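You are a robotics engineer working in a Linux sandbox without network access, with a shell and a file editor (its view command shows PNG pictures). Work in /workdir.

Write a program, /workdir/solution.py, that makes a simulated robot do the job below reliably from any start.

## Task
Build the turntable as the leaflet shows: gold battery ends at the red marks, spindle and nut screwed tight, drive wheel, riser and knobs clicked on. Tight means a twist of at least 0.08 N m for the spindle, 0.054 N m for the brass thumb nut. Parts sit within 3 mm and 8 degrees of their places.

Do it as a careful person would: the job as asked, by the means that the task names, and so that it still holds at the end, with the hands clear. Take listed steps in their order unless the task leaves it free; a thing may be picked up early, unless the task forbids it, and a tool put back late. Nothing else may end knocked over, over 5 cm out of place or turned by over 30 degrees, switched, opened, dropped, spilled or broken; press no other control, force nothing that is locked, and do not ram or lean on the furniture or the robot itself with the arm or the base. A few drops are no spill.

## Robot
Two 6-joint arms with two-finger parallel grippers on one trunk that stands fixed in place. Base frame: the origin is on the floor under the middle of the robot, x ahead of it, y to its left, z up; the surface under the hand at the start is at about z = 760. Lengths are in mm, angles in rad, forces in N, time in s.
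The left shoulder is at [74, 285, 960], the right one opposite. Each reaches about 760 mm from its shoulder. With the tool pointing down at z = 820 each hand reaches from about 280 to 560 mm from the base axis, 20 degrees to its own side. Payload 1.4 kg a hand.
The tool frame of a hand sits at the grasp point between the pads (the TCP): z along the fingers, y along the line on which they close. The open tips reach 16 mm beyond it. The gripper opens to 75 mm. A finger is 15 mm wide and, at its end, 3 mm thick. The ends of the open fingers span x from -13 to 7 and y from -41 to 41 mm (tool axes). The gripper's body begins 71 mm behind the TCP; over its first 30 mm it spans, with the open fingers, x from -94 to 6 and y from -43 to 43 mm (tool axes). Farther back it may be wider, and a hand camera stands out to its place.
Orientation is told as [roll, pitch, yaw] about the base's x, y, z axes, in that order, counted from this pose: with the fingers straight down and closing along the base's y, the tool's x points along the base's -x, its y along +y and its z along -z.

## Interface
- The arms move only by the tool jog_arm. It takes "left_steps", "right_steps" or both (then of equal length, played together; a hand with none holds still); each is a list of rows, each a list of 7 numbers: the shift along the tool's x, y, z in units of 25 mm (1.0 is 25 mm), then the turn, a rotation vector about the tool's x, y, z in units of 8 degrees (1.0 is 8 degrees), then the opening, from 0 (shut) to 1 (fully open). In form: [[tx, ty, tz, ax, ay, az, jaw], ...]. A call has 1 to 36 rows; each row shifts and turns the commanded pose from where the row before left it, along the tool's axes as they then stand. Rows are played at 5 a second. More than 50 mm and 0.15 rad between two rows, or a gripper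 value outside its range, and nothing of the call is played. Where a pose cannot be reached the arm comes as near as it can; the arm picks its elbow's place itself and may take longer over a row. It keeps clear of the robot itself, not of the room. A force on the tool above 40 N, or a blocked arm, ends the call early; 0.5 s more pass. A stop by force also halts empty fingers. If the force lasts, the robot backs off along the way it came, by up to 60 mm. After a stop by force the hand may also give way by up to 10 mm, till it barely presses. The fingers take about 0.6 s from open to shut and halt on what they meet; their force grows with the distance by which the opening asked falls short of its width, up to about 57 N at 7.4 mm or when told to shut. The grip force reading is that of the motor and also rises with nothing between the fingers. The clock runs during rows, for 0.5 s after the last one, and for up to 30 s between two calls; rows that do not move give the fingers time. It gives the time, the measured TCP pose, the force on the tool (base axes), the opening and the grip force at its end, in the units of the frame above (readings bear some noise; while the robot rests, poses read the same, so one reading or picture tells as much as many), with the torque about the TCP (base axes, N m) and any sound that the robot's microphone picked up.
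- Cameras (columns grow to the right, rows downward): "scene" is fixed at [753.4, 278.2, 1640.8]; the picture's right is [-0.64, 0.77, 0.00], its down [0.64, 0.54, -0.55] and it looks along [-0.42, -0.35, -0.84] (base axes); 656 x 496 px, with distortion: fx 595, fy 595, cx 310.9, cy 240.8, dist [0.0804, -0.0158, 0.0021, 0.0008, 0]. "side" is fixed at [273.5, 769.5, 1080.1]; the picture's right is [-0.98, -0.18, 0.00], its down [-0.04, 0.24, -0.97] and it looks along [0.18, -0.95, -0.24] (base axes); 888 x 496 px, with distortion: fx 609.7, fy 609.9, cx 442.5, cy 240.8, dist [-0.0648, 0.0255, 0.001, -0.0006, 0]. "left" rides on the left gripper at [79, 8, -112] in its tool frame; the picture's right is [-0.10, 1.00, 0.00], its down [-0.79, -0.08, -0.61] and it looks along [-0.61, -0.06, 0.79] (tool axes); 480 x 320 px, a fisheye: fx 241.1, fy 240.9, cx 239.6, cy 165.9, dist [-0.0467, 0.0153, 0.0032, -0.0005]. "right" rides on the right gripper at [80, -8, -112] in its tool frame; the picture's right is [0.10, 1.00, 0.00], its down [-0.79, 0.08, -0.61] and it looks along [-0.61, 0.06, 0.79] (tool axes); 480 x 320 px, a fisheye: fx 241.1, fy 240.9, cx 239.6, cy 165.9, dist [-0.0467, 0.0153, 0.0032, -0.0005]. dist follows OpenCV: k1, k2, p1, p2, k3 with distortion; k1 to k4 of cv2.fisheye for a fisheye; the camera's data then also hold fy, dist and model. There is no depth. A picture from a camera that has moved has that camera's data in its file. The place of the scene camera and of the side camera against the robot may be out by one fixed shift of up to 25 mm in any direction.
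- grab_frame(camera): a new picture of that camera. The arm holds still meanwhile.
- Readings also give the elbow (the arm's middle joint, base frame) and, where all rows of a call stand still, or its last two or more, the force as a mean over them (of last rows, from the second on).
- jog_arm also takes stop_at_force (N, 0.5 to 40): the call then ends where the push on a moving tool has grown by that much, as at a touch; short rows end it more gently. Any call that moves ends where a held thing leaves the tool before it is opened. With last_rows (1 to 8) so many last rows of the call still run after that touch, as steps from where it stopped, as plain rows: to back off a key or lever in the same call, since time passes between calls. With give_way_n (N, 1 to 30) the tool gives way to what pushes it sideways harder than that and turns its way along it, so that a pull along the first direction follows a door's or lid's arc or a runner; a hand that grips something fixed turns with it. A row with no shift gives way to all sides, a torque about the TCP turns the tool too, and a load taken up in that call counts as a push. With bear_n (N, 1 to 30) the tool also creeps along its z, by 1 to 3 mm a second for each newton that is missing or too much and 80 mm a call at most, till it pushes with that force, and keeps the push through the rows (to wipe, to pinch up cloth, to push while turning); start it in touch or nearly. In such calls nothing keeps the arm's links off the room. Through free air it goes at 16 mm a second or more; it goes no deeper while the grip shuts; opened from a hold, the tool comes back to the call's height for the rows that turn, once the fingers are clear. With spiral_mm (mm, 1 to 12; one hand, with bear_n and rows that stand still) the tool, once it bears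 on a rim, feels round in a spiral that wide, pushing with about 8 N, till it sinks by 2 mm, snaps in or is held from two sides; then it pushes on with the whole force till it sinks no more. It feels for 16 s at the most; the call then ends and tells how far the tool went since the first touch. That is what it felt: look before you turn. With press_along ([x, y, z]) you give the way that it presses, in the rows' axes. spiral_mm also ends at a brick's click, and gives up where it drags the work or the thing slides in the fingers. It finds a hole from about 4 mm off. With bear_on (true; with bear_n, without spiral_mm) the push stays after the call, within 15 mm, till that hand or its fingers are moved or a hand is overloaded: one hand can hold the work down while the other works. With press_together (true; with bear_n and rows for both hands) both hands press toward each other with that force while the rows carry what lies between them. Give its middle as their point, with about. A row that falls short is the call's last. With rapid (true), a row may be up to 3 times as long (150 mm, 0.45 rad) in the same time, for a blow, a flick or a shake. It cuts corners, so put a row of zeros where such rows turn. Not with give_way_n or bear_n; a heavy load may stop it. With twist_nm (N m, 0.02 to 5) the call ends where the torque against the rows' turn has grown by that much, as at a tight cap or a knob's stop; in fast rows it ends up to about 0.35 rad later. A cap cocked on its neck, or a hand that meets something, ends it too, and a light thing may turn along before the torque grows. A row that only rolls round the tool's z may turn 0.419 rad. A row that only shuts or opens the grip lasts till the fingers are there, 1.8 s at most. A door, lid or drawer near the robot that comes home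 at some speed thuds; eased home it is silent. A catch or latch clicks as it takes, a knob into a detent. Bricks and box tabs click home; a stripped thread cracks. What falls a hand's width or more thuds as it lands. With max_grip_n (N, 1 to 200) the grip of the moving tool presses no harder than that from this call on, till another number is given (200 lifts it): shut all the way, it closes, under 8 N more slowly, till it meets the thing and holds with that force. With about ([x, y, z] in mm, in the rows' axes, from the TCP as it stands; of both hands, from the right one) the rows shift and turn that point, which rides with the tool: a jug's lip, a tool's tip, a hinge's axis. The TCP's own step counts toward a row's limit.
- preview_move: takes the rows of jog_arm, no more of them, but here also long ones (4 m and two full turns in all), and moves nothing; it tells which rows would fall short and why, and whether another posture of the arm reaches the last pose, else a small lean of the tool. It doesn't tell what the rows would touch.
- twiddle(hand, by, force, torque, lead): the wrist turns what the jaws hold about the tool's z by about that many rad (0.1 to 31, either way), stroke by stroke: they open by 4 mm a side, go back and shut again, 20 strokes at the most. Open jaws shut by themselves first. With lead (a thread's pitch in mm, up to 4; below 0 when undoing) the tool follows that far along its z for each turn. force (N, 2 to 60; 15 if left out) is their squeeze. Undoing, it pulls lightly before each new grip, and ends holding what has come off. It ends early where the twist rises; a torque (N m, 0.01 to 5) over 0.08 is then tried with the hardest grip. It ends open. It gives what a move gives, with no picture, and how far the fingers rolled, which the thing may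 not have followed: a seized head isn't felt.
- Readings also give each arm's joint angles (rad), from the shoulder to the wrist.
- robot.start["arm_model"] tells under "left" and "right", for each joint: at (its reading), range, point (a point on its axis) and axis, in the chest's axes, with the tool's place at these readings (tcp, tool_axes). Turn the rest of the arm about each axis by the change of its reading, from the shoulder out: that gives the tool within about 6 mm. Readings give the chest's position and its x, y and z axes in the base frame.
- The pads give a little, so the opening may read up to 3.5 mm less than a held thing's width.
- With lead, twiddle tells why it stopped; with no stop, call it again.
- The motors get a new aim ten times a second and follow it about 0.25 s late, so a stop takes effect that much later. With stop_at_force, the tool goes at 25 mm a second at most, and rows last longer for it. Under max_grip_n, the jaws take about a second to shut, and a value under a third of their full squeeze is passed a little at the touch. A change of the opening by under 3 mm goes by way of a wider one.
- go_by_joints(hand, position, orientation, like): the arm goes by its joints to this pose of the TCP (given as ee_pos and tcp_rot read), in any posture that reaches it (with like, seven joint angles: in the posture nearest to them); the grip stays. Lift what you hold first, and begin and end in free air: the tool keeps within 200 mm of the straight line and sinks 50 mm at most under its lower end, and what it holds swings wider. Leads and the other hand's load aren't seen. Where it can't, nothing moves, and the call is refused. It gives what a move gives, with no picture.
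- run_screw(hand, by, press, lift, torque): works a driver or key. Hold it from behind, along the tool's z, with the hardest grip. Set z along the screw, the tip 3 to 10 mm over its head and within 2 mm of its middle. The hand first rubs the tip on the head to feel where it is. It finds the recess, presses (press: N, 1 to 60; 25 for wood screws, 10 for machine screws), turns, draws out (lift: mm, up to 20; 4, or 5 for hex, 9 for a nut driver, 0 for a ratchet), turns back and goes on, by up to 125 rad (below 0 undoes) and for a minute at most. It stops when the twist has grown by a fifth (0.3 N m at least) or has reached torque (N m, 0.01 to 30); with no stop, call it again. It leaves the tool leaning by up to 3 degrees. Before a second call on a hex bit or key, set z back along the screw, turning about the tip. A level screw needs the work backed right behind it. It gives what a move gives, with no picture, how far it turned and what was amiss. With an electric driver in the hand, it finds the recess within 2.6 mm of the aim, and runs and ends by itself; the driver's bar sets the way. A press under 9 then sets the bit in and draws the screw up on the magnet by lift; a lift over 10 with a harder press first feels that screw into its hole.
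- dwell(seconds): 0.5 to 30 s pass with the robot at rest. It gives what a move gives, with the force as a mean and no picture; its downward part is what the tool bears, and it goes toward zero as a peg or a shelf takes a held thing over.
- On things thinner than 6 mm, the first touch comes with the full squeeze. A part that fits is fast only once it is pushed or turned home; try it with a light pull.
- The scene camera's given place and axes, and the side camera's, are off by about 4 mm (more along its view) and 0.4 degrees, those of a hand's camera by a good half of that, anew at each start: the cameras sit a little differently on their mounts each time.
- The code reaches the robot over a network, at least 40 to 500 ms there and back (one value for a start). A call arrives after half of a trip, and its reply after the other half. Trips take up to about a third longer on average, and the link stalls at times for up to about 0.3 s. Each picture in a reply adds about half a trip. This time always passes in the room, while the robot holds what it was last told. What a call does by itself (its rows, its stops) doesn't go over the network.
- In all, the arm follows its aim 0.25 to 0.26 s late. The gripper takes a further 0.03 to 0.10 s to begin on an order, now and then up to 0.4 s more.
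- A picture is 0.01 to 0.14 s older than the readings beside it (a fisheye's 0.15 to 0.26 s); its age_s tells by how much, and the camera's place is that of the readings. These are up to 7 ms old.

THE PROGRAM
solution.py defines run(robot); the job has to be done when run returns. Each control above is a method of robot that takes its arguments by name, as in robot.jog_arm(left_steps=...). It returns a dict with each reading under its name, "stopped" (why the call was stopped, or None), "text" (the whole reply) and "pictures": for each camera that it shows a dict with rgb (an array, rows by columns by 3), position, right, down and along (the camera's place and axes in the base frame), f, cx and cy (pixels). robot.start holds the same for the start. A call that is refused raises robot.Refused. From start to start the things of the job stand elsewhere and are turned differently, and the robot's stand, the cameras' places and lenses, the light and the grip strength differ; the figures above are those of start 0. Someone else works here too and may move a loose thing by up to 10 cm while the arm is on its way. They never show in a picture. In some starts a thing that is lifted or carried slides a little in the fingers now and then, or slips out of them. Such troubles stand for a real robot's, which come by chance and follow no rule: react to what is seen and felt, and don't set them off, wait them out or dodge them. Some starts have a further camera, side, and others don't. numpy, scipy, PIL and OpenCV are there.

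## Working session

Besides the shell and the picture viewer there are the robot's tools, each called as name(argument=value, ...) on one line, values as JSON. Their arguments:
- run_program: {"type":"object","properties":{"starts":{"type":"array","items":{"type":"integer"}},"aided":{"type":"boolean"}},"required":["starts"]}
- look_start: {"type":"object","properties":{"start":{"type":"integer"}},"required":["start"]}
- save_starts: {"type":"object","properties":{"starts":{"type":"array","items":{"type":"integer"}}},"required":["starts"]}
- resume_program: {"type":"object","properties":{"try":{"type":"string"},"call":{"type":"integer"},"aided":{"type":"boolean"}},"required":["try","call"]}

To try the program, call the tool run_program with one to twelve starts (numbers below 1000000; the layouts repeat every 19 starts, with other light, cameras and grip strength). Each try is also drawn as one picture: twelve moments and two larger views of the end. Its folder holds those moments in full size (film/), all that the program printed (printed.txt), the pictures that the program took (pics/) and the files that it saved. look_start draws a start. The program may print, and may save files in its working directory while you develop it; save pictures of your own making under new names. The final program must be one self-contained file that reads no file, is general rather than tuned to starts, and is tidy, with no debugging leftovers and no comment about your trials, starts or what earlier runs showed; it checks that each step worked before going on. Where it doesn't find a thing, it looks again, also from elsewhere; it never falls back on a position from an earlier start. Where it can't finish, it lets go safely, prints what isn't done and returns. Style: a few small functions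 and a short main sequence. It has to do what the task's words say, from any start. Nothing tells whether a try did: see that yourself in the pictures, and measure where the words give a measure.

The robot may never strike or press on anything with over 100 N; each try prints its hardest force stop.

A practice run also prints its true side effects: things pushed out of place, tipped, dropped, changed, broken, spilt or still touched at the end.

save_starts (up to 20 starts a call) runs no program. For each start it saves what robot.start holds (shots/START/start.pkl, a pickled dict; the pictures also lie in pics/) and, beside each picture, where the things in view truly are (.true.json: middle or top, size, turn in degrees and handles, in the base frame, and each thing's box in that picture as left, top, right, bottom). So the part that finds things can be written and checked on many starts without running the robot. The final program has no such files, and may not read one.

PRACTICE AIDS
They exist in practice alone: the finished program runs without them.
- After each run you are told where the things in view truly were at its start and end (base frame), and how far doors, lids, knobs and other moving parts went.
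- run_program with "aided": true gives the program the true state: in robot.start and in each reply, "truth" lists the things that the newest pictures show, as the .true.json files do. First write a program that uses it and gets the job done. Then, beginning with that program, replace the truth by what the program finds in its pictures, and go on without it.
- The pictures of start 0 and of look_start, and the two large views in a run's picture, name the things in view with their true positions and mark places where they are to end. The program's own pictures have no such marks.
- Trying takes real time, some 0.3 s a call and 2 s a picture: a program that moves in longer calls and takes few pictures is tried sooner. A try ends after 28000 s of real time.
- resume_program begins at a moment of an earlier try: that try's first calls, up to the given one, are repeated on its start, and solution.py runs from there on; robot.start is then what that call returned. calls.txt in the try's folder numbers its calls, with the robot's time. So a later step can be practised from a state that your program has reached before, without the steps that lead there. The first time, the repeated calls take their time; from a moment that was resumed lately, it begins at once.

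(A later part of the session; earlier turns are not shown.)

```bash
cd /workdir && cat src/e_bench.py src/f_plan.py
```

```text
from d_arm import *


# ---------------------------------------------------------------- finding things

SLIDING = doubt((1, 1, 0), (0, 0, 1))
LIKELY, SURE = 0.55, 0.85


def guess_mat(pictures):
    """The mat's rough pose: a green rectangle with the base on its middle."""
    cell, corner = 6, np.array([0, -800, TABLE_TOP + MAT_TOP])
    ground = corner + cell * np.stack([*np.indices((160, 267)), np.zeros((160, 267))], -1)
    votes = 0
    for picture in pictures:
        pixels = picture.pixels(ground)
        votes = votes + (picture.sample(pixels, np.float32(picture.green)) - 0.2) * picture.shows(pixels)
    best = 0, None
    for angle in sorted(range(-40, 41, 4), key=abs):
        x, y = np.moveaxis((np.stack(np.indices((91, 141)), -1) - (45, 70)) * cell @ spin(Z, angle)[:2, :2], -1, 0)
        shape = 2.0 * ((abs(x) < 118) & (abs(y) < 348) & (np.hypot(x - 17, y) > 86)) - ((abs(x) < 150) & (abs(y) < 400))
        _, score, _, (column, row) = cv2.minMaxLoc(cv2.filter2D(votes, -1, shape, borderType=cv2.BORDER_CONSTANT))
        if score > best[0]:
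            best = score, pose(ground[row, column] - MAT_TOP * Z) @ spin(Z, angle)
    expect(best[0] > 0, "the mat is not in sight")
    return best[1]


def off_mat(places):
    """The way from the mat to places that are given in its axes."""
    return (places - np.clip(places, -MAT_HALF, MAT_HALF)) * (1, 1, 0)


class Bench:
    """What is known of the table: the arms, the mat, the base and the parts."""

    def __init__(self, arms, mat_frame):
        self.mat, self.base = make_mat(mat_frame), make_base(mat_frame @ pose(16.6 * X))
        self.room, self.stand = make_room(mat_frame), make_stand(None)
        self.arms, self.parts, self.album = arms, make_parts(), []
        for part in self.parts:
            if part.stand is not None:
                part.carrier, part.local = self.mat, part.stand

    def things(self, *but):
        """All whose place is known and that is in no hand."""
        return [thing for thing in (self.mat, self.base, *self.parts)
                if thing.local is not None and thing.carrier not in self.arms and thing not in but]

    def obstacles(self, *but):
        """The things, the room and the robot's stand, which is placed by where the hands truly get to in mid-range."""
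        left, right = (arm.tool(backward(pose((340, -100 * arm.sign, -110)) @ DOWN))[:3, 3] for arm in self.arms)
        self.stand.frame = pose((left + right) / 2, Z * np.arctan2(right[0] - left[0], left[1] - right[1])) @ pose((-340, 0, 110))
        return [self.room, self.stand, *self.things(*but)]

    def screens(self, *but):
        """All that may hide something from a camera."""
        return self.obstacles(*but)[1:]

    def loads(self, arm):
        return [part for part in self.parts if part.carrier is arm]

    def look(self, arm):
        """A picture from the hand's camera, placed by the mat, the base and what they carry; corrects the arm and the base."""
        picture, before = arm.picture()
        kit = [self.mat, self.base, *(part for part in self.things() if part.carrier)]
        best, screens = (0.42, picture.frame, self.base.frame, None), [*self.loads(arm), *self.screens(*kit)]
        for picture.frame, self.base.frame, slid in self.guesses(picture):
            guess = picture.frame
            for reaches in ((10, 8, 6), (7, 5, 4)):
                Edges(picture, kit, screens, 5).align({picture: 4 * before, self.base: 9 * slid * SLIDING}, reaches)
            edges = Edges(picture, kit, screens)
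            after = edges.align({picture: before, self.base: SLIDING / 4}, priors=[guess, self.base.frame])[picture]
            match = min(edges.share(credit=40), edges.share(self.base, 60) - 0.1) - 0.08 * slid
            if match > best[0]:
                best = match + 0.03, picture.frame, self.base.frame, after
            if match > 0.6:
                break
        _, picture.frame, self.base.frame, after = best
        if after is None:
            arm.doubt = arm.doubt + arm.FIRST_DOUBT / 100
            raise Mishap("the kit is not where the picture should show it")
        arm.learn(picture.frame, before, after)
        self.album = [*self.album[-2:], picture]
        return picture

    def guesses(self, picture):
        """Where the camera and the base may be, and whether the base slid: as believed, or one moved to match the edges."""
        camera, base = picture.frame, self.base.frame
        yield camera, base, False
        yield camera, base, True
        picture.frame, self.base.frame = camera, base
        slides = base @ np.vstack([shifts_within(104, 104, 0, 4) @ spin(Z, angle) for angle in range(-30, 31, 5)]) @ inverse(base)
        slides = slides[np.argsort(-Edges(picture, [self.base], self.things(), 9).scores(slides, 2.5))]
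        turns = camera @ poses(0, np.radians(shifts_within(15, 15, 7, 1)[:, :3, 3] * (1, 1, 2))) @ inverse(camera)
        turns = turns[np.argsort(-Edges(picture, self.things(), spacing=9).scores(turns, 2.5))]
        for turn, slide in zip(turns[:15:3], slides[::3]):
            yield inverse(turn) @ camera, base, False
            yield camera, slide @ base, True

    def heights(self, points, *but):
        """How high over the table the things rise at these points."""
        eye = apply(self.mat.frame, 1e5 * Z)
        rays = unit(points - eye)
        return np.maximum(1e5 + trace(self.things(*but), eye, rays)[0] * rays[:, 2], 0)

    def grounds(self, part, places):
        """The poses of the ground under the part at these places in the mat's axes; it slopes over the mat's edge."""
        places = places * (1, 1, 0)
        heights = self.heights(apply(self.mat.frame, places), part)[:, None]
        outward = off_mat(places)
        beyond, radius = np.linalg.norm(outward, axis=1, keepdims=True), part.width / 2
        lean = MAT_TOP / (beyond + radius) * (beyond < radius - 1)
        return self.mat.frame @ poses(places + Z * np.maximum(lean * radius, heights), np.cross(Z, unit(outward)) * lean)

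    def place(self, part):
        """Where the part's middle is, in the mat's axes."""
        return apply(inverse(self.mat.frame) @ part.frame, part.middle)

    def misfit(self, part):
        """How far the part is beside its site and over it, and by how many degrees it is turned from it."""
        site = self.base.frame @ part.site
        offset, cosines = (part.frame - site)[:3, 3], np.diag(inverse(site) @ part.frame)
        cosine = {"board": cosines.min(), "roller": abs(cosines[2])}.get(part.name, cosines[2])
        return np.hypot(*offset[:2]), offset[2], np.degrees(np.arccos(np.clip(cosine, -1, 1)))

    def entered(self, part):
        """Whether the part has found its way into its site, however far."""
        return np.less(self.misfit(part), (4, part.depth - 0.5, 10)).all()


def sight(bench, picture, points):
    """How well a picture shows these points: from 1 for straight down to 0 for not at all."""
    steepness = unit(points - picture.frame[:3, 3])[:, 2] ** 4
    return steepness * picture.shows(picture.pixels(points)) * np.isinf(picture.trace([bench.stand], points)[0])


def evidence(picture, points, known, colours):
    """From -1 to 1, how much more the picture at these points is like one of the colours than like the known ones."""
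    seen = picture.sample(picture.pixels(points)[None], picture.tints)[0]
    known, *sought = (np.linalg.norm(seen - tint(colour), axis=1) for colour in (known, *colours))
    return (known - np.min(sought, axis=0)) / (known + np.min(sought, axis=0) + 0.1)


def hunches(bench, part, pictures):
    """The places, in the mat's axes, where the pictures show most of the part's colours."""
    places = shifts_within(164, 480, 0, 4)[:, :3, 3] + (-28, 0, 18)
    points, votes, sights = apply(bench.mat.frame, places), np.zeros(len(places)), 0.1
    for picture in pictures:
        weights, known = sight(bench, picture, points), picture.trace(bench.screens(part), points)[1]
        votes += weights * evidence(picture, points, known, {solid.colour for solid in part.solids}).clip(0)
        sights += weights
    chart = (votes / sights / (1 + np.linalg.norm(off_mat(places), axis=1) / 100)).reshape(241, -1)
    chart = cv2.GaussianBlur(chart, (0, 0), part.bulk / 7) - cv2.GaussianBlur(chart, (0, 0), part.bulk / 2.5)
    peaks = (chart * (chart == cv2.dilate(chart, np.ones((7, 7))))).ravel()
    return places[np.argsort(-peaks)[:min(6, np.count_nonzero(peaks > max(0.01, peaks.max() / 5)))]]


def best_views(bench, pictures, point):
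    """Up to three of the pictures, those that show the ground round a point best."""
    sights = np.array([sight(bench, picture, point + shifts_within(16, 16, 0, 8)[:, :3, 3]) for picture in pictures])
    sights = sights.mean(1) * (sights > 0).mean(1) ** 2
    return [pictures[index] for index in np.argsort(-sights)[:3] if sights[index] > sights.max() / 4]


def likely_poses(bench, part, picture, place):
    """The resting poses near a place in which the part's edges match the picture best, the upright one first."""
    found, reach = [], 10 + 0.4 * part.size
    grounds = bench.grounds(part, place + shifts_within(reach, reach, 0, 1.5)[:, :3, 3])
    for attitude in part.attitudes(15):
        ghost = Thing(part.name, part.solids, grounds[len(grounds) // 2] @ attitude)
        scores = Edges(picture, [ghost], [bench.mat, bench.base], 3).scores(grounds @ attitude @ inverse(ghost.frame), 1.2)
        found.append((scores.max(), grounds[scores.argmax()] @ attitude))
    return [frame for _, frame in found[:1] + sorted(found[1:], key=lambda each: -each[0])[:3]]


def confirm(bench, part, frame, views, freedom, credit=0):
    """Fit the part from this pose to some pictures; gives how well its edges and colours then match, and its pose.

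    With credit, a part that is mostly hidden passes."""
    ghost, screens = Thing(part.name, part.solids, frame), bench.screens(part)
    for reaches in ((4, 3), (2,)):
        left, match = freedom, 0
        for picture in map(copy.copy, views):
            edges = Edges(picture, [ghost], screens, 1)
            left = edges.align({ghost: left, picture: doubt(0.4, 0) * (len(views) > 1)}, reaches)[ghost]
            points = apply(ghost.frame, part.middle) + shifts_within(15, 15, 0, 1)[:, :3, 3] * part.size / 10
            (depth, colours), (behind, known) = picture.trace([ghost], points), picture.trace(screens, points)
            shown, matt = picture.shows(picture.pixels(points)) & (depth < behind), 1 - colours[:, 3] ** 4
            likeness = evidence(picture, points, known, [colours]).clip(-matt, matt + (known == GREEN).all(1))
            match += edges.share(credit=credit) + likeness[shown].sum() / (shown.sum() + 10)
    return match / (len(views) + 0.1), ghost.frame


def search(bench, part, pictures, least=LIKELY):
    """Look for a part all over some pictures, on its stand and in its site; tells whether it was found."""
    part.carrier = part.local = None
    berths = [raised(bench.base.frame @ part.site, height) for height in (0, 4, 8)]
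    berths += [] if part.stand is None else [bench.mat.frame @ part.stand]
    tries = [(frame, best_views(bench, pictures, frame[:3, 3]), 0.1) for frame in berths]
    for place in hunches(bench, part, pictures):
        views = best_views(bench, pictures, apply(bench.mat.frame, place))
        unlikely = max(np.linalg.norm(off_mat(place)) - 80, 0) / 150
        for frame in likely_poses(bench, part, views[0], place) if views else []:
            tries.append((frame, views, 0.1 * (frame[2, 2] > 0.9) - unlikely))

    def rated(tries, freedom, handicap):
        fits = [(*confirm(bench, part, frame, views, freedom), views, bonus) for frame, views, bonus in tries]
        return sorted(((match + bonus - handicap, (frame, views, bonus)) for match, frame, views, bonus in fits),
                      key=lambda each: -each[0])

    resting = rated(tries, 9 * SLIDING, 0)
    askew = rated([each for _, each in resting[:3]], doubt(3, 8), 0.2)
    match, (frame, _, _) = max(resting + askew, key=lambda each: each[0])
    if match > least + 0.1:
        part.frame = frame
    return part.local is not None


def spot(bench, picture, part, reach):
    """Find just where a part rests that should be within reach of its believed place; tells whether it is there."""
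    around = pose(apply(part.frame, part.middle))
    angles = range(-20, 21, 5) if reach > 3 and (part.name == "board" or abs(part.frame[2, 2]) < 0.9) else [0]
    slides = around @ np.vstack([shifts_within(reach, reach, 0, 1.2) @ spin(Z, angle) for angle in angles]) @ inverse(around)
    slide = slides[Edges(picture, [part], bench.screens(part)).scores(slides, 1.2).argmax()]
    match, frame = max((confirm(bench, part, start, [picture], SLIDING, 12) for start in (part.frame, slide @ part.frame)),
                       key=lambda each: each[0] - np.linalg.norm(twist_between(each[1], part.frame)) / 100)
    if match > LIKELY:
        part.frame = frame
    return match > LIKELY


def find_hole(bench, part, pictures):
    """A knob's ends differ only in the hole: turn it round if the ends that the pictures show say so."""
    votes, face = 0, shifts_within(5, 5, 0, 1)[:, :3, 3]
    for picture in pictures:
        if spot(bench, picture, part, 2.5):
            facing = unit(apply(inverse(part.frame), picture.frame[:3, 3]) - part.middle)[2]
            shades = picture.sample(picture.pixels(apply(part.frame, face + 2 * (facing > 0) * part.middle)).reshape(11, 11, 2))
            votes += facing ** 3 * (shades[4:7, 4:7].mean() / np.median(shades) - 0.85)
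    if votes < 0:
        part.frame = part.frame @ pose(2 * part.middle) @ DOWN


def spot_in_hand(bench, picture, part):
    """Find whether a held part has slid down between the pads or turned about them; tells whether it is still there."""
    tool, believed = part.carrier.frame, part.frame
    ways = np.array([np.r_[Z, 0, 0, 0], np.r_[np.cross(tool[:3, 1], believed[:3, 3] - apply(tool, PAD)), tool[:3, 1]] / 20])
    slips = np.array([raised(tool @ pose(PAD) @ spin(Y, angle) @ pose(-PAD) @ inverse(tool), rise)
                      for angle in range(-30, 31, 3) for rise in range(-12, 7)])
    slip = slips[Edges(picture, [part], bench.things()).scores(slips, 1.2).argmax()]
    kept, _ = confirm(bench, part, believed, [picture], doubt(0.1, 0.1), 12)
    match, frame = confirm(bench, part, slip @ believed, [picture], ways.T @ ways, 12)
    if match > kept + 0.15:
        part.frame = frame
    return max(match, kept) > 0.6 * LIKELY
from e_bench import *


# ---------------------------------------------------------------- planning

HOVER, MARGIN, EASY = 28, 12, 9


def effort(arm, tools, lift=0):
    """How awkward the arm finds these tool poses and the same ones lifted; infinite where it cannot take them."""
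    tilt = np.degrees(np.arccos(-tools[..., 2, 2].clip(-1, 1)))
    cost, down = np.full(tilt.shape, np.inf, np.float32), tilt < 62
    cost[down] = 1 + (tilt[down] / 25) ** 2 + 0.8 * arm.strain(tools[down]) + 0.2 * arm.strain(raised(tools[down], lift))
    return cost


def crowding(tool, gap, obstacles):
    """The cost of the hand's nearness to other things; infinite where it would meet them."""
    fingers = clearance(make_hand(gap), tool, obstacles, 5)
    body = clearance(make_hand(gap, True), tool, obstacles, 18) - 5
    return 2 / (fingers + 0.2) + 8 / body - 1 if min(fingers, body) > 0 else np.inf


def hindrance(bench, arm, tool, gap, obstacles):
    """The same with the robot's stand where the arm itself takes it to be, and more where it hides the fingers' work."""
    eye = (raised(tool, HOVER) @ arm.mount)[:3, 3]
    hidden = np.isfinite(trace([bench.stand], eye, unit(tool[None, :3, 3] - eye))[0][0])
    return crowding(tool, gap, obstacles) + crowding(forward(arm.solve(tool)), gap, [arm.stand]) / 4 + 6 * hidden


def cheapest_route(bench, part, stops):
    """The cheapest way to take a part from the first stop to the second, set down at others between where that helps.

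    Gives the cost, and for the first leg the arm, the stop where it ends and the holds at both of its ends."""
    lifts = [HOVER, HOVER + part.depth] + [HOVER] * len(stops)
    costs = np.array([np.vstack([effort(arm, stop @ part.holds, lift) for arm in bench.arms]) for stop, lift in zip(stops, lifts)])
    if part.joint == "screw":
        costs[1] += 60 / (costs[1] < EASY).sum(1, keepdims=True).clip(1)
    checked, obstacles, grips = set(), bench.obstacles(part), len(part.holds)
    graph = np.zeros((len(stops) + 2 * grips,) * 2)
    while True:
        graph[:len(stops), len(stops):] = costs.min(2)
        total, after = dijkstra(graph, False, 1, True)
        if np.isinf(total[0]):
            return np.inf, None, None, None, None
        stop, visits = 0, []
        while stop != 1:
            grip, ends = after[stop] - len(stops), (stop, after[after[stop]])
            visits += [(end, grip, costs[end, grip].argmin()) for end in ends]
            stop = ends[1]
        holds = [part.holds[grip % grips, turn] for _, grip, turn in visits]
        if checked.issuperset(visits):
            return total[0], bench.arms[visits[0][1] // grips], visits[1][0], *holds[:2]
        for visit, hold in zip(visits, holds):
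            if visit not in checked:
                gap = part.width + (MARGIN // 2 if visit[0] == 1 else MARGIN)
                costs[visit] += hindrance(bench, bench.arms[visit[1] // grips], stops[visit[0]] @ hold, gap, obstacles)
        checked.update(visits)


def free_places(bench, part, near):
    """Points on the mat where there is room to set the part down, the nearest first."""
    places = apply(bench.mat.frame, shifts_within(90, 300, 0, 30)[:, :3, 3] + MAT_TOP * Z)
    room = Thing("room", [Tube(part.size + 12, 2, 50, GREY)])
    return (place for place in sorted(places, key=lambda place: np.linalg.norm(place - near))
            if clearance(room, pose(place), bench.things(part), 1) > 0)


def plan_leg(bench, part):
    """The arm that takes the part next, its hold on it, the thing that the part goes to and its pose on that."""
    stops = [part.frame, bench.base.frame @ part.site]
    cost, arm, end, hold, last_hold = cheapest_route(bench, part, stops)
    if cost > 20 and part.name != "board" and not bench.entered(part):
        places = list(itertools.islice(free_places(bench, part, bench.base.frame[:3, 3]), 24))
        for attitude in part.attitudes(45):
            if abs(attitude[2, 2] - part.site[2, 2]) < 0.1 or (abs(attitude[2, 2]) < 0.2 and part.frame[2, 2] < 0.5):
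                stops += [pose(place) @ attitude for place in places]
        cost, arm, end, hold, last_hold = cheapest_route(bench, part, stops)
    expect(np.isfinite(cost), "no hand can take it to its place")
    target = bench.base if end == 1 else bench.mat
    return arm, hold, target, inverse(target.frame) @ stops[end] @ last_hold @ inverse(hold)


def room_at(bench, arm, tool, obstacles, enough):
    """How near the hand and its load come to anything with the tool at this pose."""
    gap = round(max(arm.gap, arm.opening))
    for thing in (make_hand(gap), make_hand(gap, True), *bench.loads(arm)):
        enough = clearance(thing, tool @ thing.local, obstacles, enough)
    return enough


def over(bench, tool):
    """The tool's pose raised till the fingertips are above all that stands near them."""
    top = TABLE_TOP + bench.heights(tool[:3, 3] + shifts_within(32, 32, 0, 4)[:, :3, 3]).max()
    return raised(tool, max(HOVER, top + TIP + 10 - tool[2, 3]))


def travel(bench, arm, frame):
    """Take the tool to a pose on the flattest arch that keeps the hand and its load clear."""
    obstacles, joints, ways = bench.obstacles(), arm.solve(frame), []
    count = max(strides(arm.frame, frame, 22), int(abs(joints - arm.joints).max() / 0.12) + 1)
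    direct = np.array([arm.tool(each) for each in np.linspace(arm.joints, joints, count + 1)])
    arch = np.minimum(1, 0.4 + np.minimum(np.arange(count + 1), np.arange(count, -1, -1)) / 5)
    for up, ahead in ((0, 0), (20, 0), (45, 0), (45, -50), (45, 50), (90, 0), (90, 80), (150, 0)):
        path = np.clip(arm.solve(poses(np.outer(arch, (ahead, 0, up)), 0 * direct[:, 0, :3]) @ direct), LOWEST, HIGHEST)
        room = 12
        for each in path[1:-1]:
            room = room_at(bench, arm, arm.tool(each), obstacles, room)
        ways.append((room, [*path, joints] if up else path[1:]))
        if room == 12:
            break
    arm.follow(np.array(max(ways, key=lambda way: way[0])[1]))


def make_way(bench, arm=None):
    """Send every other arm home."""
    for other in bench.arms:
        if other is not arm and abs(other.joints - other.home).max() > 0.1:
            travel(bench, other, other.tool(other.home))


def peer(bench, point, distance, arms):
    """Take a picture of a point with the arm that sees it most easily, from above and from elsewhere than the last ones."""
    aims = np.array([spin(Z, yaw) @ spin(Y, 180 - tilt) for yaw in range(-120, 121, 15) for tilt in range(-30, 41, 10)])
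    tools, obstacles, choices = pose(point) @ aims @ pose((-35, 0, -distance)), bench.obstacles(), []
    for arm in arms:
        eyes = (tools @ arm.mount)[:, :3, 3]
        costs = effort(arm, tools) + 20 * (1 - unit(eyes - point)[:, 2]) + abs(arm.solve(tools) - arm.joints).max(1)
        costs += sum(4 * np.exp(-((eyes - seen.frame[:3, 3]) ** 2).sum(1) / 80 ** 2) for seen in bench.album)
        choices += [(cost, arm, tool) for cost, tool in zip(costs, tools) if np.isfinite(cost)]
    for _, arm, tool in sorted(choices, key=lambda choice: choice[0]):
        if crowding(raised(tool, -8), OPEN, obstacles) < 0.1:
            make_way(bench, arm)
            arm.opening = OPEN
            travel(bench, arm, tool)
            return bench.look(arm)
    raise Mishap("no camera can be taken there")


def views(bench, places, distance=120, arms=None):
    """Pictures of these places, given in the mat's axes, as far as they can be had."""
    pictures = []
    for place in places:
        with contextlib.suppress(Mishap):
            pictures.append(peer(bench, apply(bench.mat.frame, place), distance, arms or bench.arms))
    return pictures
```

```bash
cd /workdir && cat src/g_work.py; cat dev/harness.py dev/ed.py dev/n.sh
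```

```text
from f_plan import *


# ---------------------------------------------------------------- handling

GRIP, PUSHES = 25, {"loose": 4, "screw": 4, "snug": 8, "click": 15}
PITCH, TWIST, HELD_BACK = 1.25, 0.12, np.radians(1.3)


def close_on(arm, part):
    arm.shut(GRIP)
    expect(abs(arm.gap - part.width + 1.3) < 2.7, "the fingers missed it")


def grasp(bench, arm, part, hold):
    """Take hold of the part, and see how it then sits between the fingers."""
    arm.opening, arm.heard = part.width + MARGIN, ""
    travel(bench, arm, over(bench, part.frame @ hold))
    expect(spot(bench, bench.look(arm), part, 12), "it is not where it was seen")
    arm.glide(raised(over(bench, part.frame @ hold), -6), raised(part.frame @ hold, 1))
    arm.settle(part.frame @ hold, PAD, 1.0, 0.9)
    close_on(arm, part)
    spot(bench, bench.look(arm), part, 6)
    part.ride_on(arm)
    slip, axis = twist_between(inverse(hold), part.local), hold[2, :3]
    part.local = nudged(inverse(hold), np.r_[slip[:3] * (1, 0, 1), slip[4] * Y + axis * (axis @ slip[3:])])


def lift(bench, arm, part):
    arm.burden = part.weight
    arm.glide(over(bench, arm.frame))


def check_hold(bench, arm, part):
    picture = bench.look(arm)
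    expect(arm.gap > part.width / 2 and spot_in_hand(bench, picture, part), "it has slipped")
    return picture


def approach(arm, part, frame):
    """Bring the held part to 4 mm over a pose, from where the shoulder alone lowers it onto that."""
    tool, foot = frame @ inverse(part.local), part.local[:3, 3]
    joints = arm.solve(tool)
    joints[1] += 4 / arm.levers(foot)[2, 1]
    arm.glide(arm.tool(joints))
    arm.settle(arm.tool(joints), foot, 1.5, 2)


def dip(arm, part, mouth):
    """Lower the held part through the mouth of its site; gives where it gets to from there."""
    tool, foot = mouth @ inverse(part.local), part.local[:3, 3]
    arm.settle(tool, foot, np.inf, 0.45)
    entered = arm.joints - np.eye(6)[1] * ((part.frame - mouth)[2, 3] + 1.5) / arm.levers(foot)[2, 1]
    onward = arm.line(tool, raised(tool, -3.5), 2) - arm.solve(tool)
    arm.follow(np.vstack([np.linspace(arm.joints, entered, 4)[1:], entered + onward]))
    return (part.frame - mouth)[:3, 3]


def sink(bench, arm, part):
    """Lower the held part straight into its site as far as it goes freely; gives the height that is left."""
    left, aim = bench.misfit(part)[1], np.inf
    while 0 < aim and 1 < left < aim + 4:
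        aim = max(left - 14, -2)
        arm.glide(raised(arm.frame, aim - left), stride=4)
        left = bench.misfit(part)[1]
    return left


def insert(bench, arm, part, seat):
    """Take the held part into its site. Where it meets the rim, try where the way in is then most likely."""
    travel(bench, arm, raised(bench.base.frame @ seat @ inverse(part.local), part.depth + 16))
    check_hold(bench, arm, part)
    offsets, drift = shifts_within(4, 4, 0, 0.25)[:, :3, 3], 0
    chances = np.exp(-((offsets ** 2).sum(1) + (offsets @ arm.frame[:3, 1]) ** 2) / 5)
    for attempt in range(14):
        approach(arm, part, raised(bench.base.frame @ seat, part.depth))
        check_hold(bench, arm, part)
        aim = offsets[chances.argmax()] - drift
        reached = dip(arm, part, pose(aim + part.depth * Z) @ bench.base.frame @ seat)
        note("DIP", part, attempt, aim[:2], reached + aim)
        if reached[2] < -2 and (part.joint == "screw" or sink(bench, arm, part) < part.depth - 3.5):
            return
        chances *= 1 - 0.7 * np.exp(-((offsets - aim - reached)[:, :2] ** 2).sum(1) / 2)
        drift = 0.6 * drift + 0.4 * reached.clip(-3, 3) * (1, 1, 0)
        arm.glide(raised(arm.frame, part.depth + 4 - bench.misfit(part)[1]))
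    raise Mishap("it does not go in")


def push_home(bench, arm, part):
    """Push the held part till it clicks or is at its height."""
    for force in np.array([1, 1.5, 2]) * PUSHES[part.joint]:
        sink(bench, arm, part)
        arm.press(force)
        note("PRESSED", np.array(bench.misfit(part)))
        if "snap" in arm.heard or (part.joint != "click" and bench.misfit(part)[1] < 1.5):
            return
    expect(bench.misfit(part)[1] < (1 if part.joint == "click" else 2.5), "it does not go home")


def swing(bench, arm, part, tool):
    """The first and last turn about the part's axis, in degrees and clockwise, that the tool can go through."""
    obstacles, angles = bench.obstacles(part), [0, -10]
    for step in (10, -10) * 19:
        angle = max(angles) + step if step > 0 else min(angles) + step
        if len(angles) < 21 and effort(arm, tool(angle)) < EASY + effort(arm, tool(0)):
            angles += [angle] * int(crowding(tool(angle), part.width + MARGIN, obstacles) < 2)
    return max(angles), min(angles)


def screw(bench, arm, part):
    """Turn the held part clockwise, stroke by stroke, till it has twice held the wrist back with more than its twist."""
    arm.press(PUSHES["screw"])
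    hold = pose(part.site[:3, 3], Z * turn_of(part.frame)[2]) @ inverse(part.local)
    height, angle, tight = np.clip(bench.misfit(part)[1], 0, 8), 0, 0

    def tool(angle):
        return pose(bench.base.frame[:3, 3] + max(height, 0) * Z) @ spin(Z, angle) @ hold

    def arc(start, end):
        return arm.solve(np.array([tool(each) for each in np.linspace(start, end, 2 + int(abs(end - start) / 7.3))[1:]]))

    first, last = swing(bench, arm, part, tool)
    note("swing", first, last, height)
    for _ in range(80):
        arm.follow(np.vstack([arc(angle, angle - step) for step in (0, 0.5, 3, 6, 8, 8.5)]), 8)
        tight = tight + 1 if (arm.joints - arm.aim)[5] > HELD_BACK else 0
        note("PROBE", height, np.degrees(arm.aim - arm.joints), arm.gap, arm.reply[arm.side + "_finger_force"], arm.reply[arm.side + "_wrist_torque"][2])
        expect("crack" not in arm.heard and height > -3, "its thread does not take")
        if tight == 2:
            return
        if not tight:
            with contextlib.suppress(Mishap):
                arm.follow(arc(angle - 8.5, last), 4, twist_nm=TWIST)
        reached = np.degrees(turn_of(arm.frame @ inverse(tool((angle + last) / 2)))[2]) + (angle + last) / 2
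        note("STROKE", reached, (arm.frame - tool(reached))[:3, 3], np.degrees(arm.aim - arm.joints))
        height, angle = height - (angle - reached) / 360 * PITCH, first
        arm.open(part.width + MARGIN + 4)
        arm.follow(arc(reached, first))
        part.carrier, part.local = bench.base, raised(part.site, max(height, 0))
        bench.look(arm)
        arm.settle(tool(first), PAD, 1.5, 1.5)
        close_on(arm, part)
    raise Mishap("it does not get tight")


def looks_bare(picture, part, place):
    """Whether the picture shows nothing but the mat round a place, as far as the held part lets it."""
    points = place + shifts_within(10, 10, 0, 1)[:, :3, 3] * (part.size + 8) / 14
    shown = picture.shows(picture.pixels(points)) & np.isinf(picture.trace([part], points)[0])
    return (shown & (evidence(picture, points, GREEN, (SLATE, WHITE, BLACK)) > 0)).sum() < 0.25 * shown.sum() + 5


def set_down(bench, arm, part, frame):
    """Lower the held part onto the mat, turned as in `frame`, at the nearest place that proves bare."""
    foot = np.r_[apply(frame, part.middle)[:2], apply(frame, part.points)[:, 2].min()]
    for place in itertools.islice(free_places(bench, part, foot), 30):
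        tool = pose(place - foot) @ frame @ inverse(part.local)
        if np.isfinite(effort(arm, tool) + crowding(raised(tool, 2), part.width + MARGIN, bench.obstacles())):
            travel(bench, arm, raised(tool, 30))
            if looks_bare(check_hold(bench, arm, part), part, place):
                arm.glide(pose(place - foot - 1.5 * Z) @ frame @ inverse(part.local), stride=4)
                return release(bench, arm, part, None, pose(place - foot) @ frame)
    raise Mishap("there is no room to set it down")


def release(bench, arm, part, carrier, local):
    arm.open(part.width + MARGIN / 2)
    part.carrier, part.local = carrier, local
    arm.glide(over(bench, arm.frame))


def seated(bench, picture, part):
    """Whether the picture shows the part in its site."""
    part.local = part.site
    found = spot(bench, picture, part, 2.5) and np.less(bench.misfit(part), (2.8, 1, 7)).all()
    part.local = part.site
    return found


def carry(bench, part):
    """Take the part to its site and fasten it, or to a place from where that can be done."""
    arm, hold, target, seat = plan_leg(bench, part)
    entered = bench.entered(part)
    make_way(bench, arm)
    try:
        grasp(bench, arm, part, hold)
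        if not entered:
            lift(bench, arm, part)
            if target is bench.mat:
                return set_down(bench, arm, part, target.frame @ seat)
            insert(bench, arm, part, seat)
            if part.joint == "screw" and arm.frame[2, 2] > -0.7:
                return release(bench, arm, part, None, raised(bench.base.frame @ seat, 8))
        (screw if part.joint == "screw" else push_home)(bench, arm, part)
        release(bench, arm, part, bench.base, part.site)
        expect(seated(bench, bench.look(arm), part), "it does not sit in its site")
    except Mishap:
        arm.failures.append(arm.joints)
        let_go(bench, arm, part)
        raise


def let_go(bench, arm, part):
    """After a mishap, put down what the hand still carries and back off."""
    with contextlib.suppress(Mishap):
        if part.carrier is arm and arm.gap > 1 and not bench.entered(part):
            return set_down(bench, arm, part, part.frame)
    part.ride_on(None)
    if not arm.opening:
        arm.open(max(arm.gap, part.width) + MARGIN / 2)
    arm.glide(over(bench, arm.frame))


# ---------------------------------------------------------------- the job

HALF_SURVEY = np.array([(-130, 80, 15), (10, 160, 15), (-130, 240, 15), (10, 320, 15), (-90, 400, 15)])
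SURVEY = [(10, 0, 15), *HALF_SURVEY, *HALF_SURVEY * (1, -1, 1)]
AROUND = np.array([(70, 70, 0), (-70, 70, 0), (-70, -70, 0), (70, -70, 0)])


def find_kit(robot):
    """Find the mat roughly with all cameras, then exactly with each hand's."""
    arms = [Arm(robot, side) for side in ("left", "right")]
    pictures = [Picture(data) for data in robot.start["pictures"].values()]
    for turn in (0, 0.5, 0.9):
        for arm in arms:
            arm.jump(arm.home - turn * arm.sign * np.eye(6)[0])
        pictures += [Picture(robot.grab_frame(camera=name)["pictures"][name]) for name in robot.start["pictures"]]
        with contextlib.suppress(Mishap):
            bench = Bench(arms, guess_mat(pictures))
            if any([views(bench, [(-20, 40 * arm.sign, 15)], arms=[arm]) for arm in arms[::-1]]):
                return bench
    raise Mishap("the kit cannot be found")


def make_sure(bench, part, pictures, least):
    """Search the pictures for a part and then look at the find from nearby, adding those pictures; tells whether it is found."""
    if search(bench, part, pictures, least):
        along = 100 * (inverse(bench.mat.frame) @ part.frame)[:3, 2] * (1, 1, 0) * (part.name == "knob")
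        closer = views(bench, bench.place(part) + [along, -along], 75)
        pictures += closer
        if search(bench, part, closer or pictures) and part.name == "knob":
            find_hole(bench, part, closer)
    return part.local is not None


def take_stock(bench):
    """Find the loose parts: first those that are plain to see, the large ones before the small ones."""
    pictures = views(bench, SURVEY)
    loose = sorted((part for part in bench.parts if part.local is None), key=lambda part: -part.width)
    for part in [part for part in loose if not search(bench, part, pictures, SURE) or part.frame[2, 2] < 0.9]:
        make_sure(bench, part, pictures, LIKELY)


def find(bench, part):
    """Look for a part where it was last known, round there and then everywhere, and make sure of it from nearby."""
    rounds, pictures = [SURVEY], []
    if part.local is not None:
        last = bench.place(part) * (1, 1, 0) + 20 * Z
        rounds = [[last] * 2, last + AROUND, SURVEY]
    for places in rounds:
        pictures += views(bench, places)
        if make_sure(bench, part, pictures, LIKELY if places is SURVEY else SURE):
            return
    raise Mishap("it cannot be found")


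def fit(bench, part):
    """Get a part into its site, finding it anew after each mishap."""
    trouble = None
    for arm in bench.arms:
        arm.failures = []
    for _ in range(12):
        try:
            if trouble or part.local is None:
                find(bench, part)
            trouble = carry(bench, part)
        except Mishap as mishap:
            expect(part.local is not None or not trouble or str(trouble) != str(mishap), f"the {part.name}: {mishap}")
            trouble = mishap
        if part.carrier is bench.base:
            return
    raise Mishap(f"the {part.name}: {trouble}")


def assemble(bench, parts):
    """Fit these parts in turn, look them over from two sides, and fit anew what is not seen in its site."""
    for _ in range(3):
        for part in parts:
            if part.carrier is not bench.base:
                fit(bench, part)
        pictures = views(bench, [apply(inverse(bench.mat.frame) @ bench.base.frame, (-30, 0, 50))] * 2, 90)
        amiss = [part for part in parts if pictures and not any(seated(bench, picture, part) for picture in pictures)]
        if not amiss:
            return
        for part in amiss:
            part.ride_on(None)
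    raise Mishap(f"the {amiss[0].name} does not stay in its site")


def run(robot):
    bench = None
    try:
        bench = find_kit(robot)
        take_stock(bench)
        assemble(bench, bench.parts[:11])
        assemble(bench, bench.parts[11:])
        print("The turntable is built.")
    except (Mishap, robot.Refused) as mishap:
        left = [part.name for part in bench.parts if part.carrier is not bench.base] if bench else ["everything"]
        print(f"Stopped at {mishap}. Not fitted: {', '.join(left)}.")
    if bench:
        with contextlib.suppress(Mishap, robot.Refused):
            make_way(bench)


def note(*what):
    pass
"""dev only: logging hooks, state snapshots"""
import os
for k in('OMP_NUM_THREADS','OPENBLAS_NUM_THREADS'): os.environ[k]='1'
from dv import *
import logwrap,traceback
import g_work,f_plan,e_bench,d_arm
from g_work import *
cv2.setNumThreads(1)
class Over(BaseException): pass
class H: limit=2600; finds=0; maxfinds=7; robot=None; bench=None; out=None; states=None
def say(*a):
    t=' '.join(x.name if isinstance(x,Thing) else '%.2f'%x if isinstance(x,(float,np.floating)) else np.array2string(x,precision=1,suppress_small=True,separator=',').replace(' ','') if isinstance(x,np.ndarray) else str(x) for x in a)
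    print('#%d'%getattr(H.robot,'n',0),t,file=H.out,flush=True)
g_work.note=say
ARM=('error','doubt','aim','seen_at','opening','mount','told_mount','mount_twists','joints','gap')
def dump(B):
    car=[None,B.mat,B.base,*B.arms]
    return dict(arms=[{k:getattr(a,k) for k in ARM} for a in B.arms],
      things=[(t.local,car.index(t.carrier),getattr(t,'attitude',None)) for t in(B.mat,B.base,B.room,*B.parts)])
def restore(B,S):
    car=[None,B.mat,B.base,*B.arms]
    for a,d in zip(B.arms,S['arms']): a.__dict__.update(pickle.loads(pickle.dumps(d)))
    for t,(l,c,at) in zip((B.mat,B.base,B.room,*B.parts),S['things']): t.local,t.carrier,t.attitude=l,car[c],at
def snap(tag,part=None):
    if H.states: pickle.dump((H.robot.n,tag,part and H.bench.parts.index(part),dump(H.bench)),H.states); H.states.flush()
def states(run):
    out=[]
    with open(rundir(run)+'/states.pkl','rb') as f:
        while True:
            try: out.append(pickle.load(f))
            except EOFError: return out
def rundir(run): return run if os.path.isdir(run) else glob.glob('/workdir/runs/*'+run)[0]
def deg(t): return t*[1,1,1,57.3,57.3,57.3]
class Log(logwrap.Log):
    def __getattr__(s,name):
        fn=getattr(s._r,name)
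        def call(**k):
            if s.__dict__.get('t',0)>H.limit or H.finds>H.maxfinds: raise Over
            s.n+=1; r=fn(**k); s.t=r.get('t',getattr(s,'t',0)) if 't' in r else s.__dict__.get('t',0)
            slim=dict(r)
            if 'pictures' in r: slim['pictures']={c:{**p,'rgb':cv2.imencode('.png',np.asarray(p['rgb']))[1]} for c,p in r['pictures'].items()}
            pickle.dump((name,k,slim),s.f); s.f.flush()
            if r.get('truth'): s.truth=r['truth']
            ex={a:b for a,b in r.items() if a not in logwrap.STD}
            if ex: say('  !',*(('%s: %s'%x).replace('; the commanded pose is now the measured one','').replace(', approached as far as the arm can','') for x in ex.items()))
            return r
        return call
def unpack(r): return {**r,'pictures':{c:{**p,'rgb':cv2.imdecode(p['rgb'],1)} for c,p in r['pictures'].items()}}
def hook(owner,name,after=None,before=None):
    fn=getattr(owner,name)
    def w(*a,**k):
        x=before(*a) if before else None
        try: r=fn(*a,**k)
        except Mishap as m:
            if not hasattr(m,'said'): m.said=1; say('  MISHAP in',name,m)
            raise
        if after: after(x,r,*a)
        return r
    setattr(owner,name,w)
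    for m in(g_work,f_plan,e_bench,sys.modules[__name__]):
        if getattr(m,name,None) is fn: setattr(m,name,w)
def _init(x,r,B,*a): H.bench=B
hook(Bench,'__init__',_init)
def _al(x,r,e,*a): H.edges=e
hook(Edges,'align',_al)
def _base(B): F=inverse(B.mat.frame)@B.base.frame; return np.r_[F[:2,3]-(16.6,0),np.degrees(turn_of(F)[2])]
hook(Bench,'look',lambda x,r,B,a:say('  look',a.side[0],H.edges.share(),len(H.edges.owner),deg(twist_between(x[1],a.frame)),'base',_base(B)),lambda B,a:(snap('look'+a.side[0]),a.frame))
def _conf(x,r,*a): H.conf.append(r)
H.conf=[]
hook(e_bench,'confirm',_conf)
def _pre(tag):
    def f(B,p,t,*a): snap(tag,t); H.conf=[]; return t.frame
    return f
hook(e_bench,'spot',lambda x,r,B,p,t,re:say('  spot' if r else '  NOSPOT',t,*[c[0] for c in H.conf],len(H.edges.owner),deg(twist_between(x,t.frame))[[0,1,5]]),_pre('spot'))
hook(e_bench,'spot_in_hand',lambda x,r,B,p,t:say('  inhand' if np.allclose(x,t.frame,atol=1e-3) else '  SLID',*[c[0] for c in H.conf],len(H.edges.owner),deg(twist_between(x,H.conf[-1][1])),t.carrier.gap),_pre('inhand'))
def _srch(x,r,B,t,P,*_):
    m=sorted([c[0] for c in H.conf])[::-1]; c=[c[0] for c in H.conf if r and np.allclose(c[1],t.frame,atol=1e-3)]
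    say('SEARCH',t,len(P),*((c[0],B.place(t),'tilt %.0f'%np.degrees(np.arccos(t.frame[2,2].clip(-1,1))),'ENTERED'*int(B.entered(t))) if r else ('NONE',*m[:1])),'cpu %.1f'%(time.process_time()-x))
hook(e_bench,'search',_srch,lambda B,t,P,*_:(snap('search',t),H.conf.clear(),time.process_time())[2])
hook(g_work,'looks_bare',lambda x,r,*a:r or say('  NOT BARE'))
hook(Arm,'settle',lambda x,r,a,f,p,*_:say('  settle',H.robot.n-x,apply(a.frame,p)-apply(f,p)),lambda *a:H.robot.n)
hook(Arm,'shut',lambda x,r,a,f:say('  shut',a.gap,a.reply[a.side+'_finger_force'],deg(twist_between(x,a.frame))),lambda a,f:a.frame)
hook(Arm,'press',lambda x,r,a,f:say('  press',f,deg(twist_between(x,a.frame))),lambda a,f:a.frame)
hook(f_plan,'plan_leg',lambda x,r,B,p:say('PLAN',p,B.parts.index(p),r[0].side,ang(p.frame@r[1]),r[2],ang(r[2].frame@r[3]@r[1]),'t=%.0f'%H.robot.t),lambda B,p:snap('plan',p))
def _find(B,t): H.finds+=1; snap('find',t); say('FIND',t,'t=%.0f'%H.robot.t)
hook(g_work,'find',None,_find)
for n in('carry','fit','assemble','let_go','grasp','insert','screw','push_home','set_down','peer','find_kit'): hook(g_work,n)
def go(robot,fn=None):
    robot=begin(robot)
    try: (fn or g_work.run)(robot)
    except Over: print('dev limit')
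    except Exception: traceback.print_exc(file=sys.stdout)
    say('END t=%.0f cpu %.0f'%(robot.t,time.process_time())); print('finds',H.finds,'cpu %.0f'%time.process_time())
def mk(robot,M=np.eye(4)): return Bench([Arm(robot,s) for s in('left','right')],M)
def begin(robot):
    H.robot=Log(robot); H.robot.t=0; H.out=open('notes.txt','w'); H.states=open('states.pkl','wb'); return H.robot
def track(run,nd=12):
    """per call: (n, name, side, aim, joints, reply, kwargs)"""
    L=load(rundir(run)); out=[]
    class R: start=L[0][2]
    A={s:Arm(R,s) for s in('left','right')}; cmd={s:forward(a.joints) for s,a in A.items()}
    for n,(name,k,r) in enumerate(L):
        if name=='go_by_joints':
            s=k['hand']; cmd[s]=pose(k['position']-A[s].shoulder,Rotation.from_euler('xyz',k['orientation']).as_matrix())@DOWN; A[s].note(r); q=A[s].joints
        elif name=='jog_arm':
            s='left' if 'left_steps' in k else 'right'
            for row in np.round(k[s+"_steps"],nd): cmd[s]=cmd[s]@pose(np.array(row[:3])*25,np.radians(row[3:6])*8)
            A[s].note(r); q=A[s].joints
        elif name=='grab_frame' and k['camera'] in A:
            s=k['camera']; q=backward(pose(-A[s].shoulder)@Picture(unpack(r)['pictures'][s]).told@inverse(A[s].told_mount))
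        else: out.append((n,name,None,None,None,r,k)); continue
        out.append((n,name,s,backward(cmd[s]),q,r,k))
    return out
def show(run,a,b):
    T=track(run)
    for i in range(a,b+1):
        n,name,s,aim,q,r,k=T[i]
        if s: print(n,name[:4],'%.2f'%r.get('t',0),'aim-q',np.degrees(aim-q),'dq',np.degrees(q-T[i-1][4]),np.round(r.get(s+'_mean force',r.get(s+'_wrist_force',0)),1),r.get(s+'_wrist_torque',''))
class Replay:
    def __init__(s,run):
        s.L=load(rundir(run)); s.S=states(run); s.start=s.L[0][2]; s.n=0; H.robot=s; H.out=sys.stdout; s.B=mk(s)
    def grab_frame(s,camera): return unpack(s.L[s.n][2])
    def at(s,n):
        """redo the look of call n; returns arm, picture"""
        st=[x for x in s.S if x[0]==n-1 and x[1].startswith('look')][-1]; restore(s.B,st[3]); s.n=n; a=s.B.arms[st[1][-1]=='r']
        try: return a,s.B.look(a)
        except Mishap: restore(s.B,st[3]); return a,a.picture()[0]
    def after(s,n): return [(x[1],s.B.parts[x[2]]) for x in s.S if x[0]==n and x[1] in('spot','inhand')]
def tag(im,t): im=np.ascontiguousarray(im); cv2.putText(im,str(t),(4,16),0,.55,(255,255,0),1); return im
def rectify(p,F,u,v,ur,vr,o=(0,0,0),sc=12,gain=1.6):
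    """view of the plane o+a*u+b*v of frame F with a 5 mm grid"""
    a,b=np.meshgrid(np.arange(*ur,1/sc),np.arange(vr[1],vr[0],-1/sc))
    im=(p.sample(p.pixels(apply(F,np.add(o,a[...,None]*u+b[...,None]*v))),p.rgb)*gain).clip(0,255).astype(np.uint8)
    for x in range(-100,100,5):
        for y in range(-100,100,5): cv2.circle(im,(round((x-ur[0])*sc),round((vr[1]-y)*sc)),2 if x==0 or y==0 else 1,(255,0,0) if x==0 or y==0 else (255,255,255),-1)
    return im

def first(run):
    with open(rundir(run)+'/log.pkl','rb') as f: return pickle.load(f)[2]
def resume(robot,run,n):
    """bench as it was after call n of an earlier run"""
    robot=begin(robot); now=robot.start; robot.start=first(run); robot.n=n; B=mk(robot)
    restore(B,[x for x in states(run) if x[0]==n][-1][3]); H.M=truemat(shot(int(run.split('start')[1])%19)[1])
    for a in B.arms:
        if a.side+'_joint angles' in now: a.reply=now
    robot.f=open('log.pkl','wb'); pickle.dump(('start',{},robot.start),robot.f)
    for i in range(n): pickle.dump(('skip',{},{}),robot.f)
    return robot,B
def album(run):
    """bench with all looks of a run redone"""
    R=Replay(run); H.out=open(os.devnull,'w'); P=[R.at(x[0]+1)[1] for x in R.S if x[1].startswith('look')]; H.out=sys.stdout
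    return R.B,P,shot(int(run.split('start')[1])%19)[1]
def resurvey(run,quiet=True):
    """redo the looks of a survey run with the present code"""
    R=Replay(run); B=R.B; S=[x for x in R.S if x[1].startswith('look')]; M=S[0][3]['things'][0][0]; B.__init__(mk(R).arms,M); P=[]; info=[]
    if quiet: H.out=open(os.devnull,'w')
    for n,k,_,st in S:
        i=k[-1]=='r'; a=B.arms[i]; R.n=n+1
        for key in('aim','joints','gap','opening'): setattr(a,key,st['arms'][i][key])
        t=time.time()
        try: P.append(B.look(a)); e=Edges(P[-1],B.things()); e.align({P[-1]:0*SLIDING},(2,)); info.append('%s%.0f/%.0f'%(k[-1],100*e.share(B.mat,60),100*e.share(B.base,60))+'*'*(time.time()-t>.8)+('(%.1f)'%abs(_base(B)).max() if abs(_base(B)).max()>1 else ''))
        except Mishap: info.append('FAIL')
    H.out=sys.stdout
    return B,P,shot(int(run.split('start')[1])%19)[1],info
class Cases:
    def __init__(s,f='/tmp/cases.pkl'):
        s.C=pickle.load(open(f,'rb')); s.start=first(s.C[0][0]); s.B=mk(s); H.out=open(os.devnull,'w'); H.robot=s
    def get(s,c):
        restore(s.B,c[2]); p=Picture(list(unpack(c[3])['pictures'].values())[0]); p.frame=c[4]; p.blind=np.unpackbits(c[5]).reshape(320,480); return p,s.B.parts[c[6]]
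def sv(s):
    """survey pictures of a run, placed by the present code (cached in /tmp/sw*.pkl)"""
    run=s if 'start' in str(s) else '016_start%s'%s; f='/tmp/sw_%s.pkl'%run
    if not os.path.exists(f):
        import lb; last=[x[0] for x in states(run) if x[1]=='search'][:1]+[99]; O,B=lb.redo(run,last[0]+1,True); O=[o for o in O if 'fail' not in o]
        O=[O[i] for i in(0,1,2,3,5,7,8,9,10,12,13)] if run.startswith('016') else O[2:]; L=load(rundir(run))
        pickle.dump((dump(B),[(L[o['n']][2],o['p'].frame,o['p'].blind) for o in O]),open(f,'wb'))
    st,D=pickle.load(open(f,'rb'))
    class R: start=first(run)
    B=mk(R); restore(B,st); B.obstacles(); Q=[]
    for r,F,bl in D: Q.append(Picture(list(unpack(r)['pictures'].values())[0])); Q[-1].frame,Q[-1].blind=F,bl
    H.out=open(os.devnull,'w')
    return B,Q,shot(int(run.split('start')[1])%19)[1]
def mosaic(B,P):
    y,x=np.meshgrid(np.arange(-480,481),np.arange(-215,151)); pts=apply(B.mat.frame,np.stack([x,y,0*x+14],-1))
    W=np.array([sight(B,p,pts.reshape(-1,3)).reshape(x.shape) for p in P]); I=np.array([p.sample(p.pixels(pts)) for p in P])
    return (np.take_along_axis(I,W.argmax(0)[None,...,None],0)[0]*(W.max(0)>.02)[...,None]).clip(0,255).astype(np.uint8)
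"""tiny edit helpers"""
import glob
def _f(k): return glob.glob('/workdir/src/%s_*.py'%k)[0] if len(k)==1 else '/workdir/'+k
def rep(k,old,new):
    s=open(_f(k)).read(); assert s.count(old)==1,(k,s.count(old),old); open(_f(k),'w').write(s.replace(old,new))
def fn(k,name,new):
    """replace a whole def/class by name"""
    import ast
    s=open(_f(k)).read(); N=[n for n in ast.walk(ast.parse(s)) if isinstance(n,(ast.FunctionDef,ast.ClassDef)) and n.name==name]; assert len(N)==1,(name,len(N))
    L=s.split('\n'); n=N[0]; a=min([n.lineno]+[d.lineno for d in n.decorator_list])-1; b=n.end_lineno
    if not new.strip():
        while b<len(L) and not L[b].strip(): b+=1
    L[a:b]=new.strip('\n').split('\n') if new.strip() else []; open(_f(k),'w').write('\n'.join(L))
#!/bin/bash
# n.sh run from to [exclude regex]
awk -F'[# ]' -v a=${2:-0} -v b=${3:-99999} '$2>=a && $2<=b' /workdir/runs/*$1/notes.txt | grep -v "${4:-settle}" | cut -c1-${W:-170}
```

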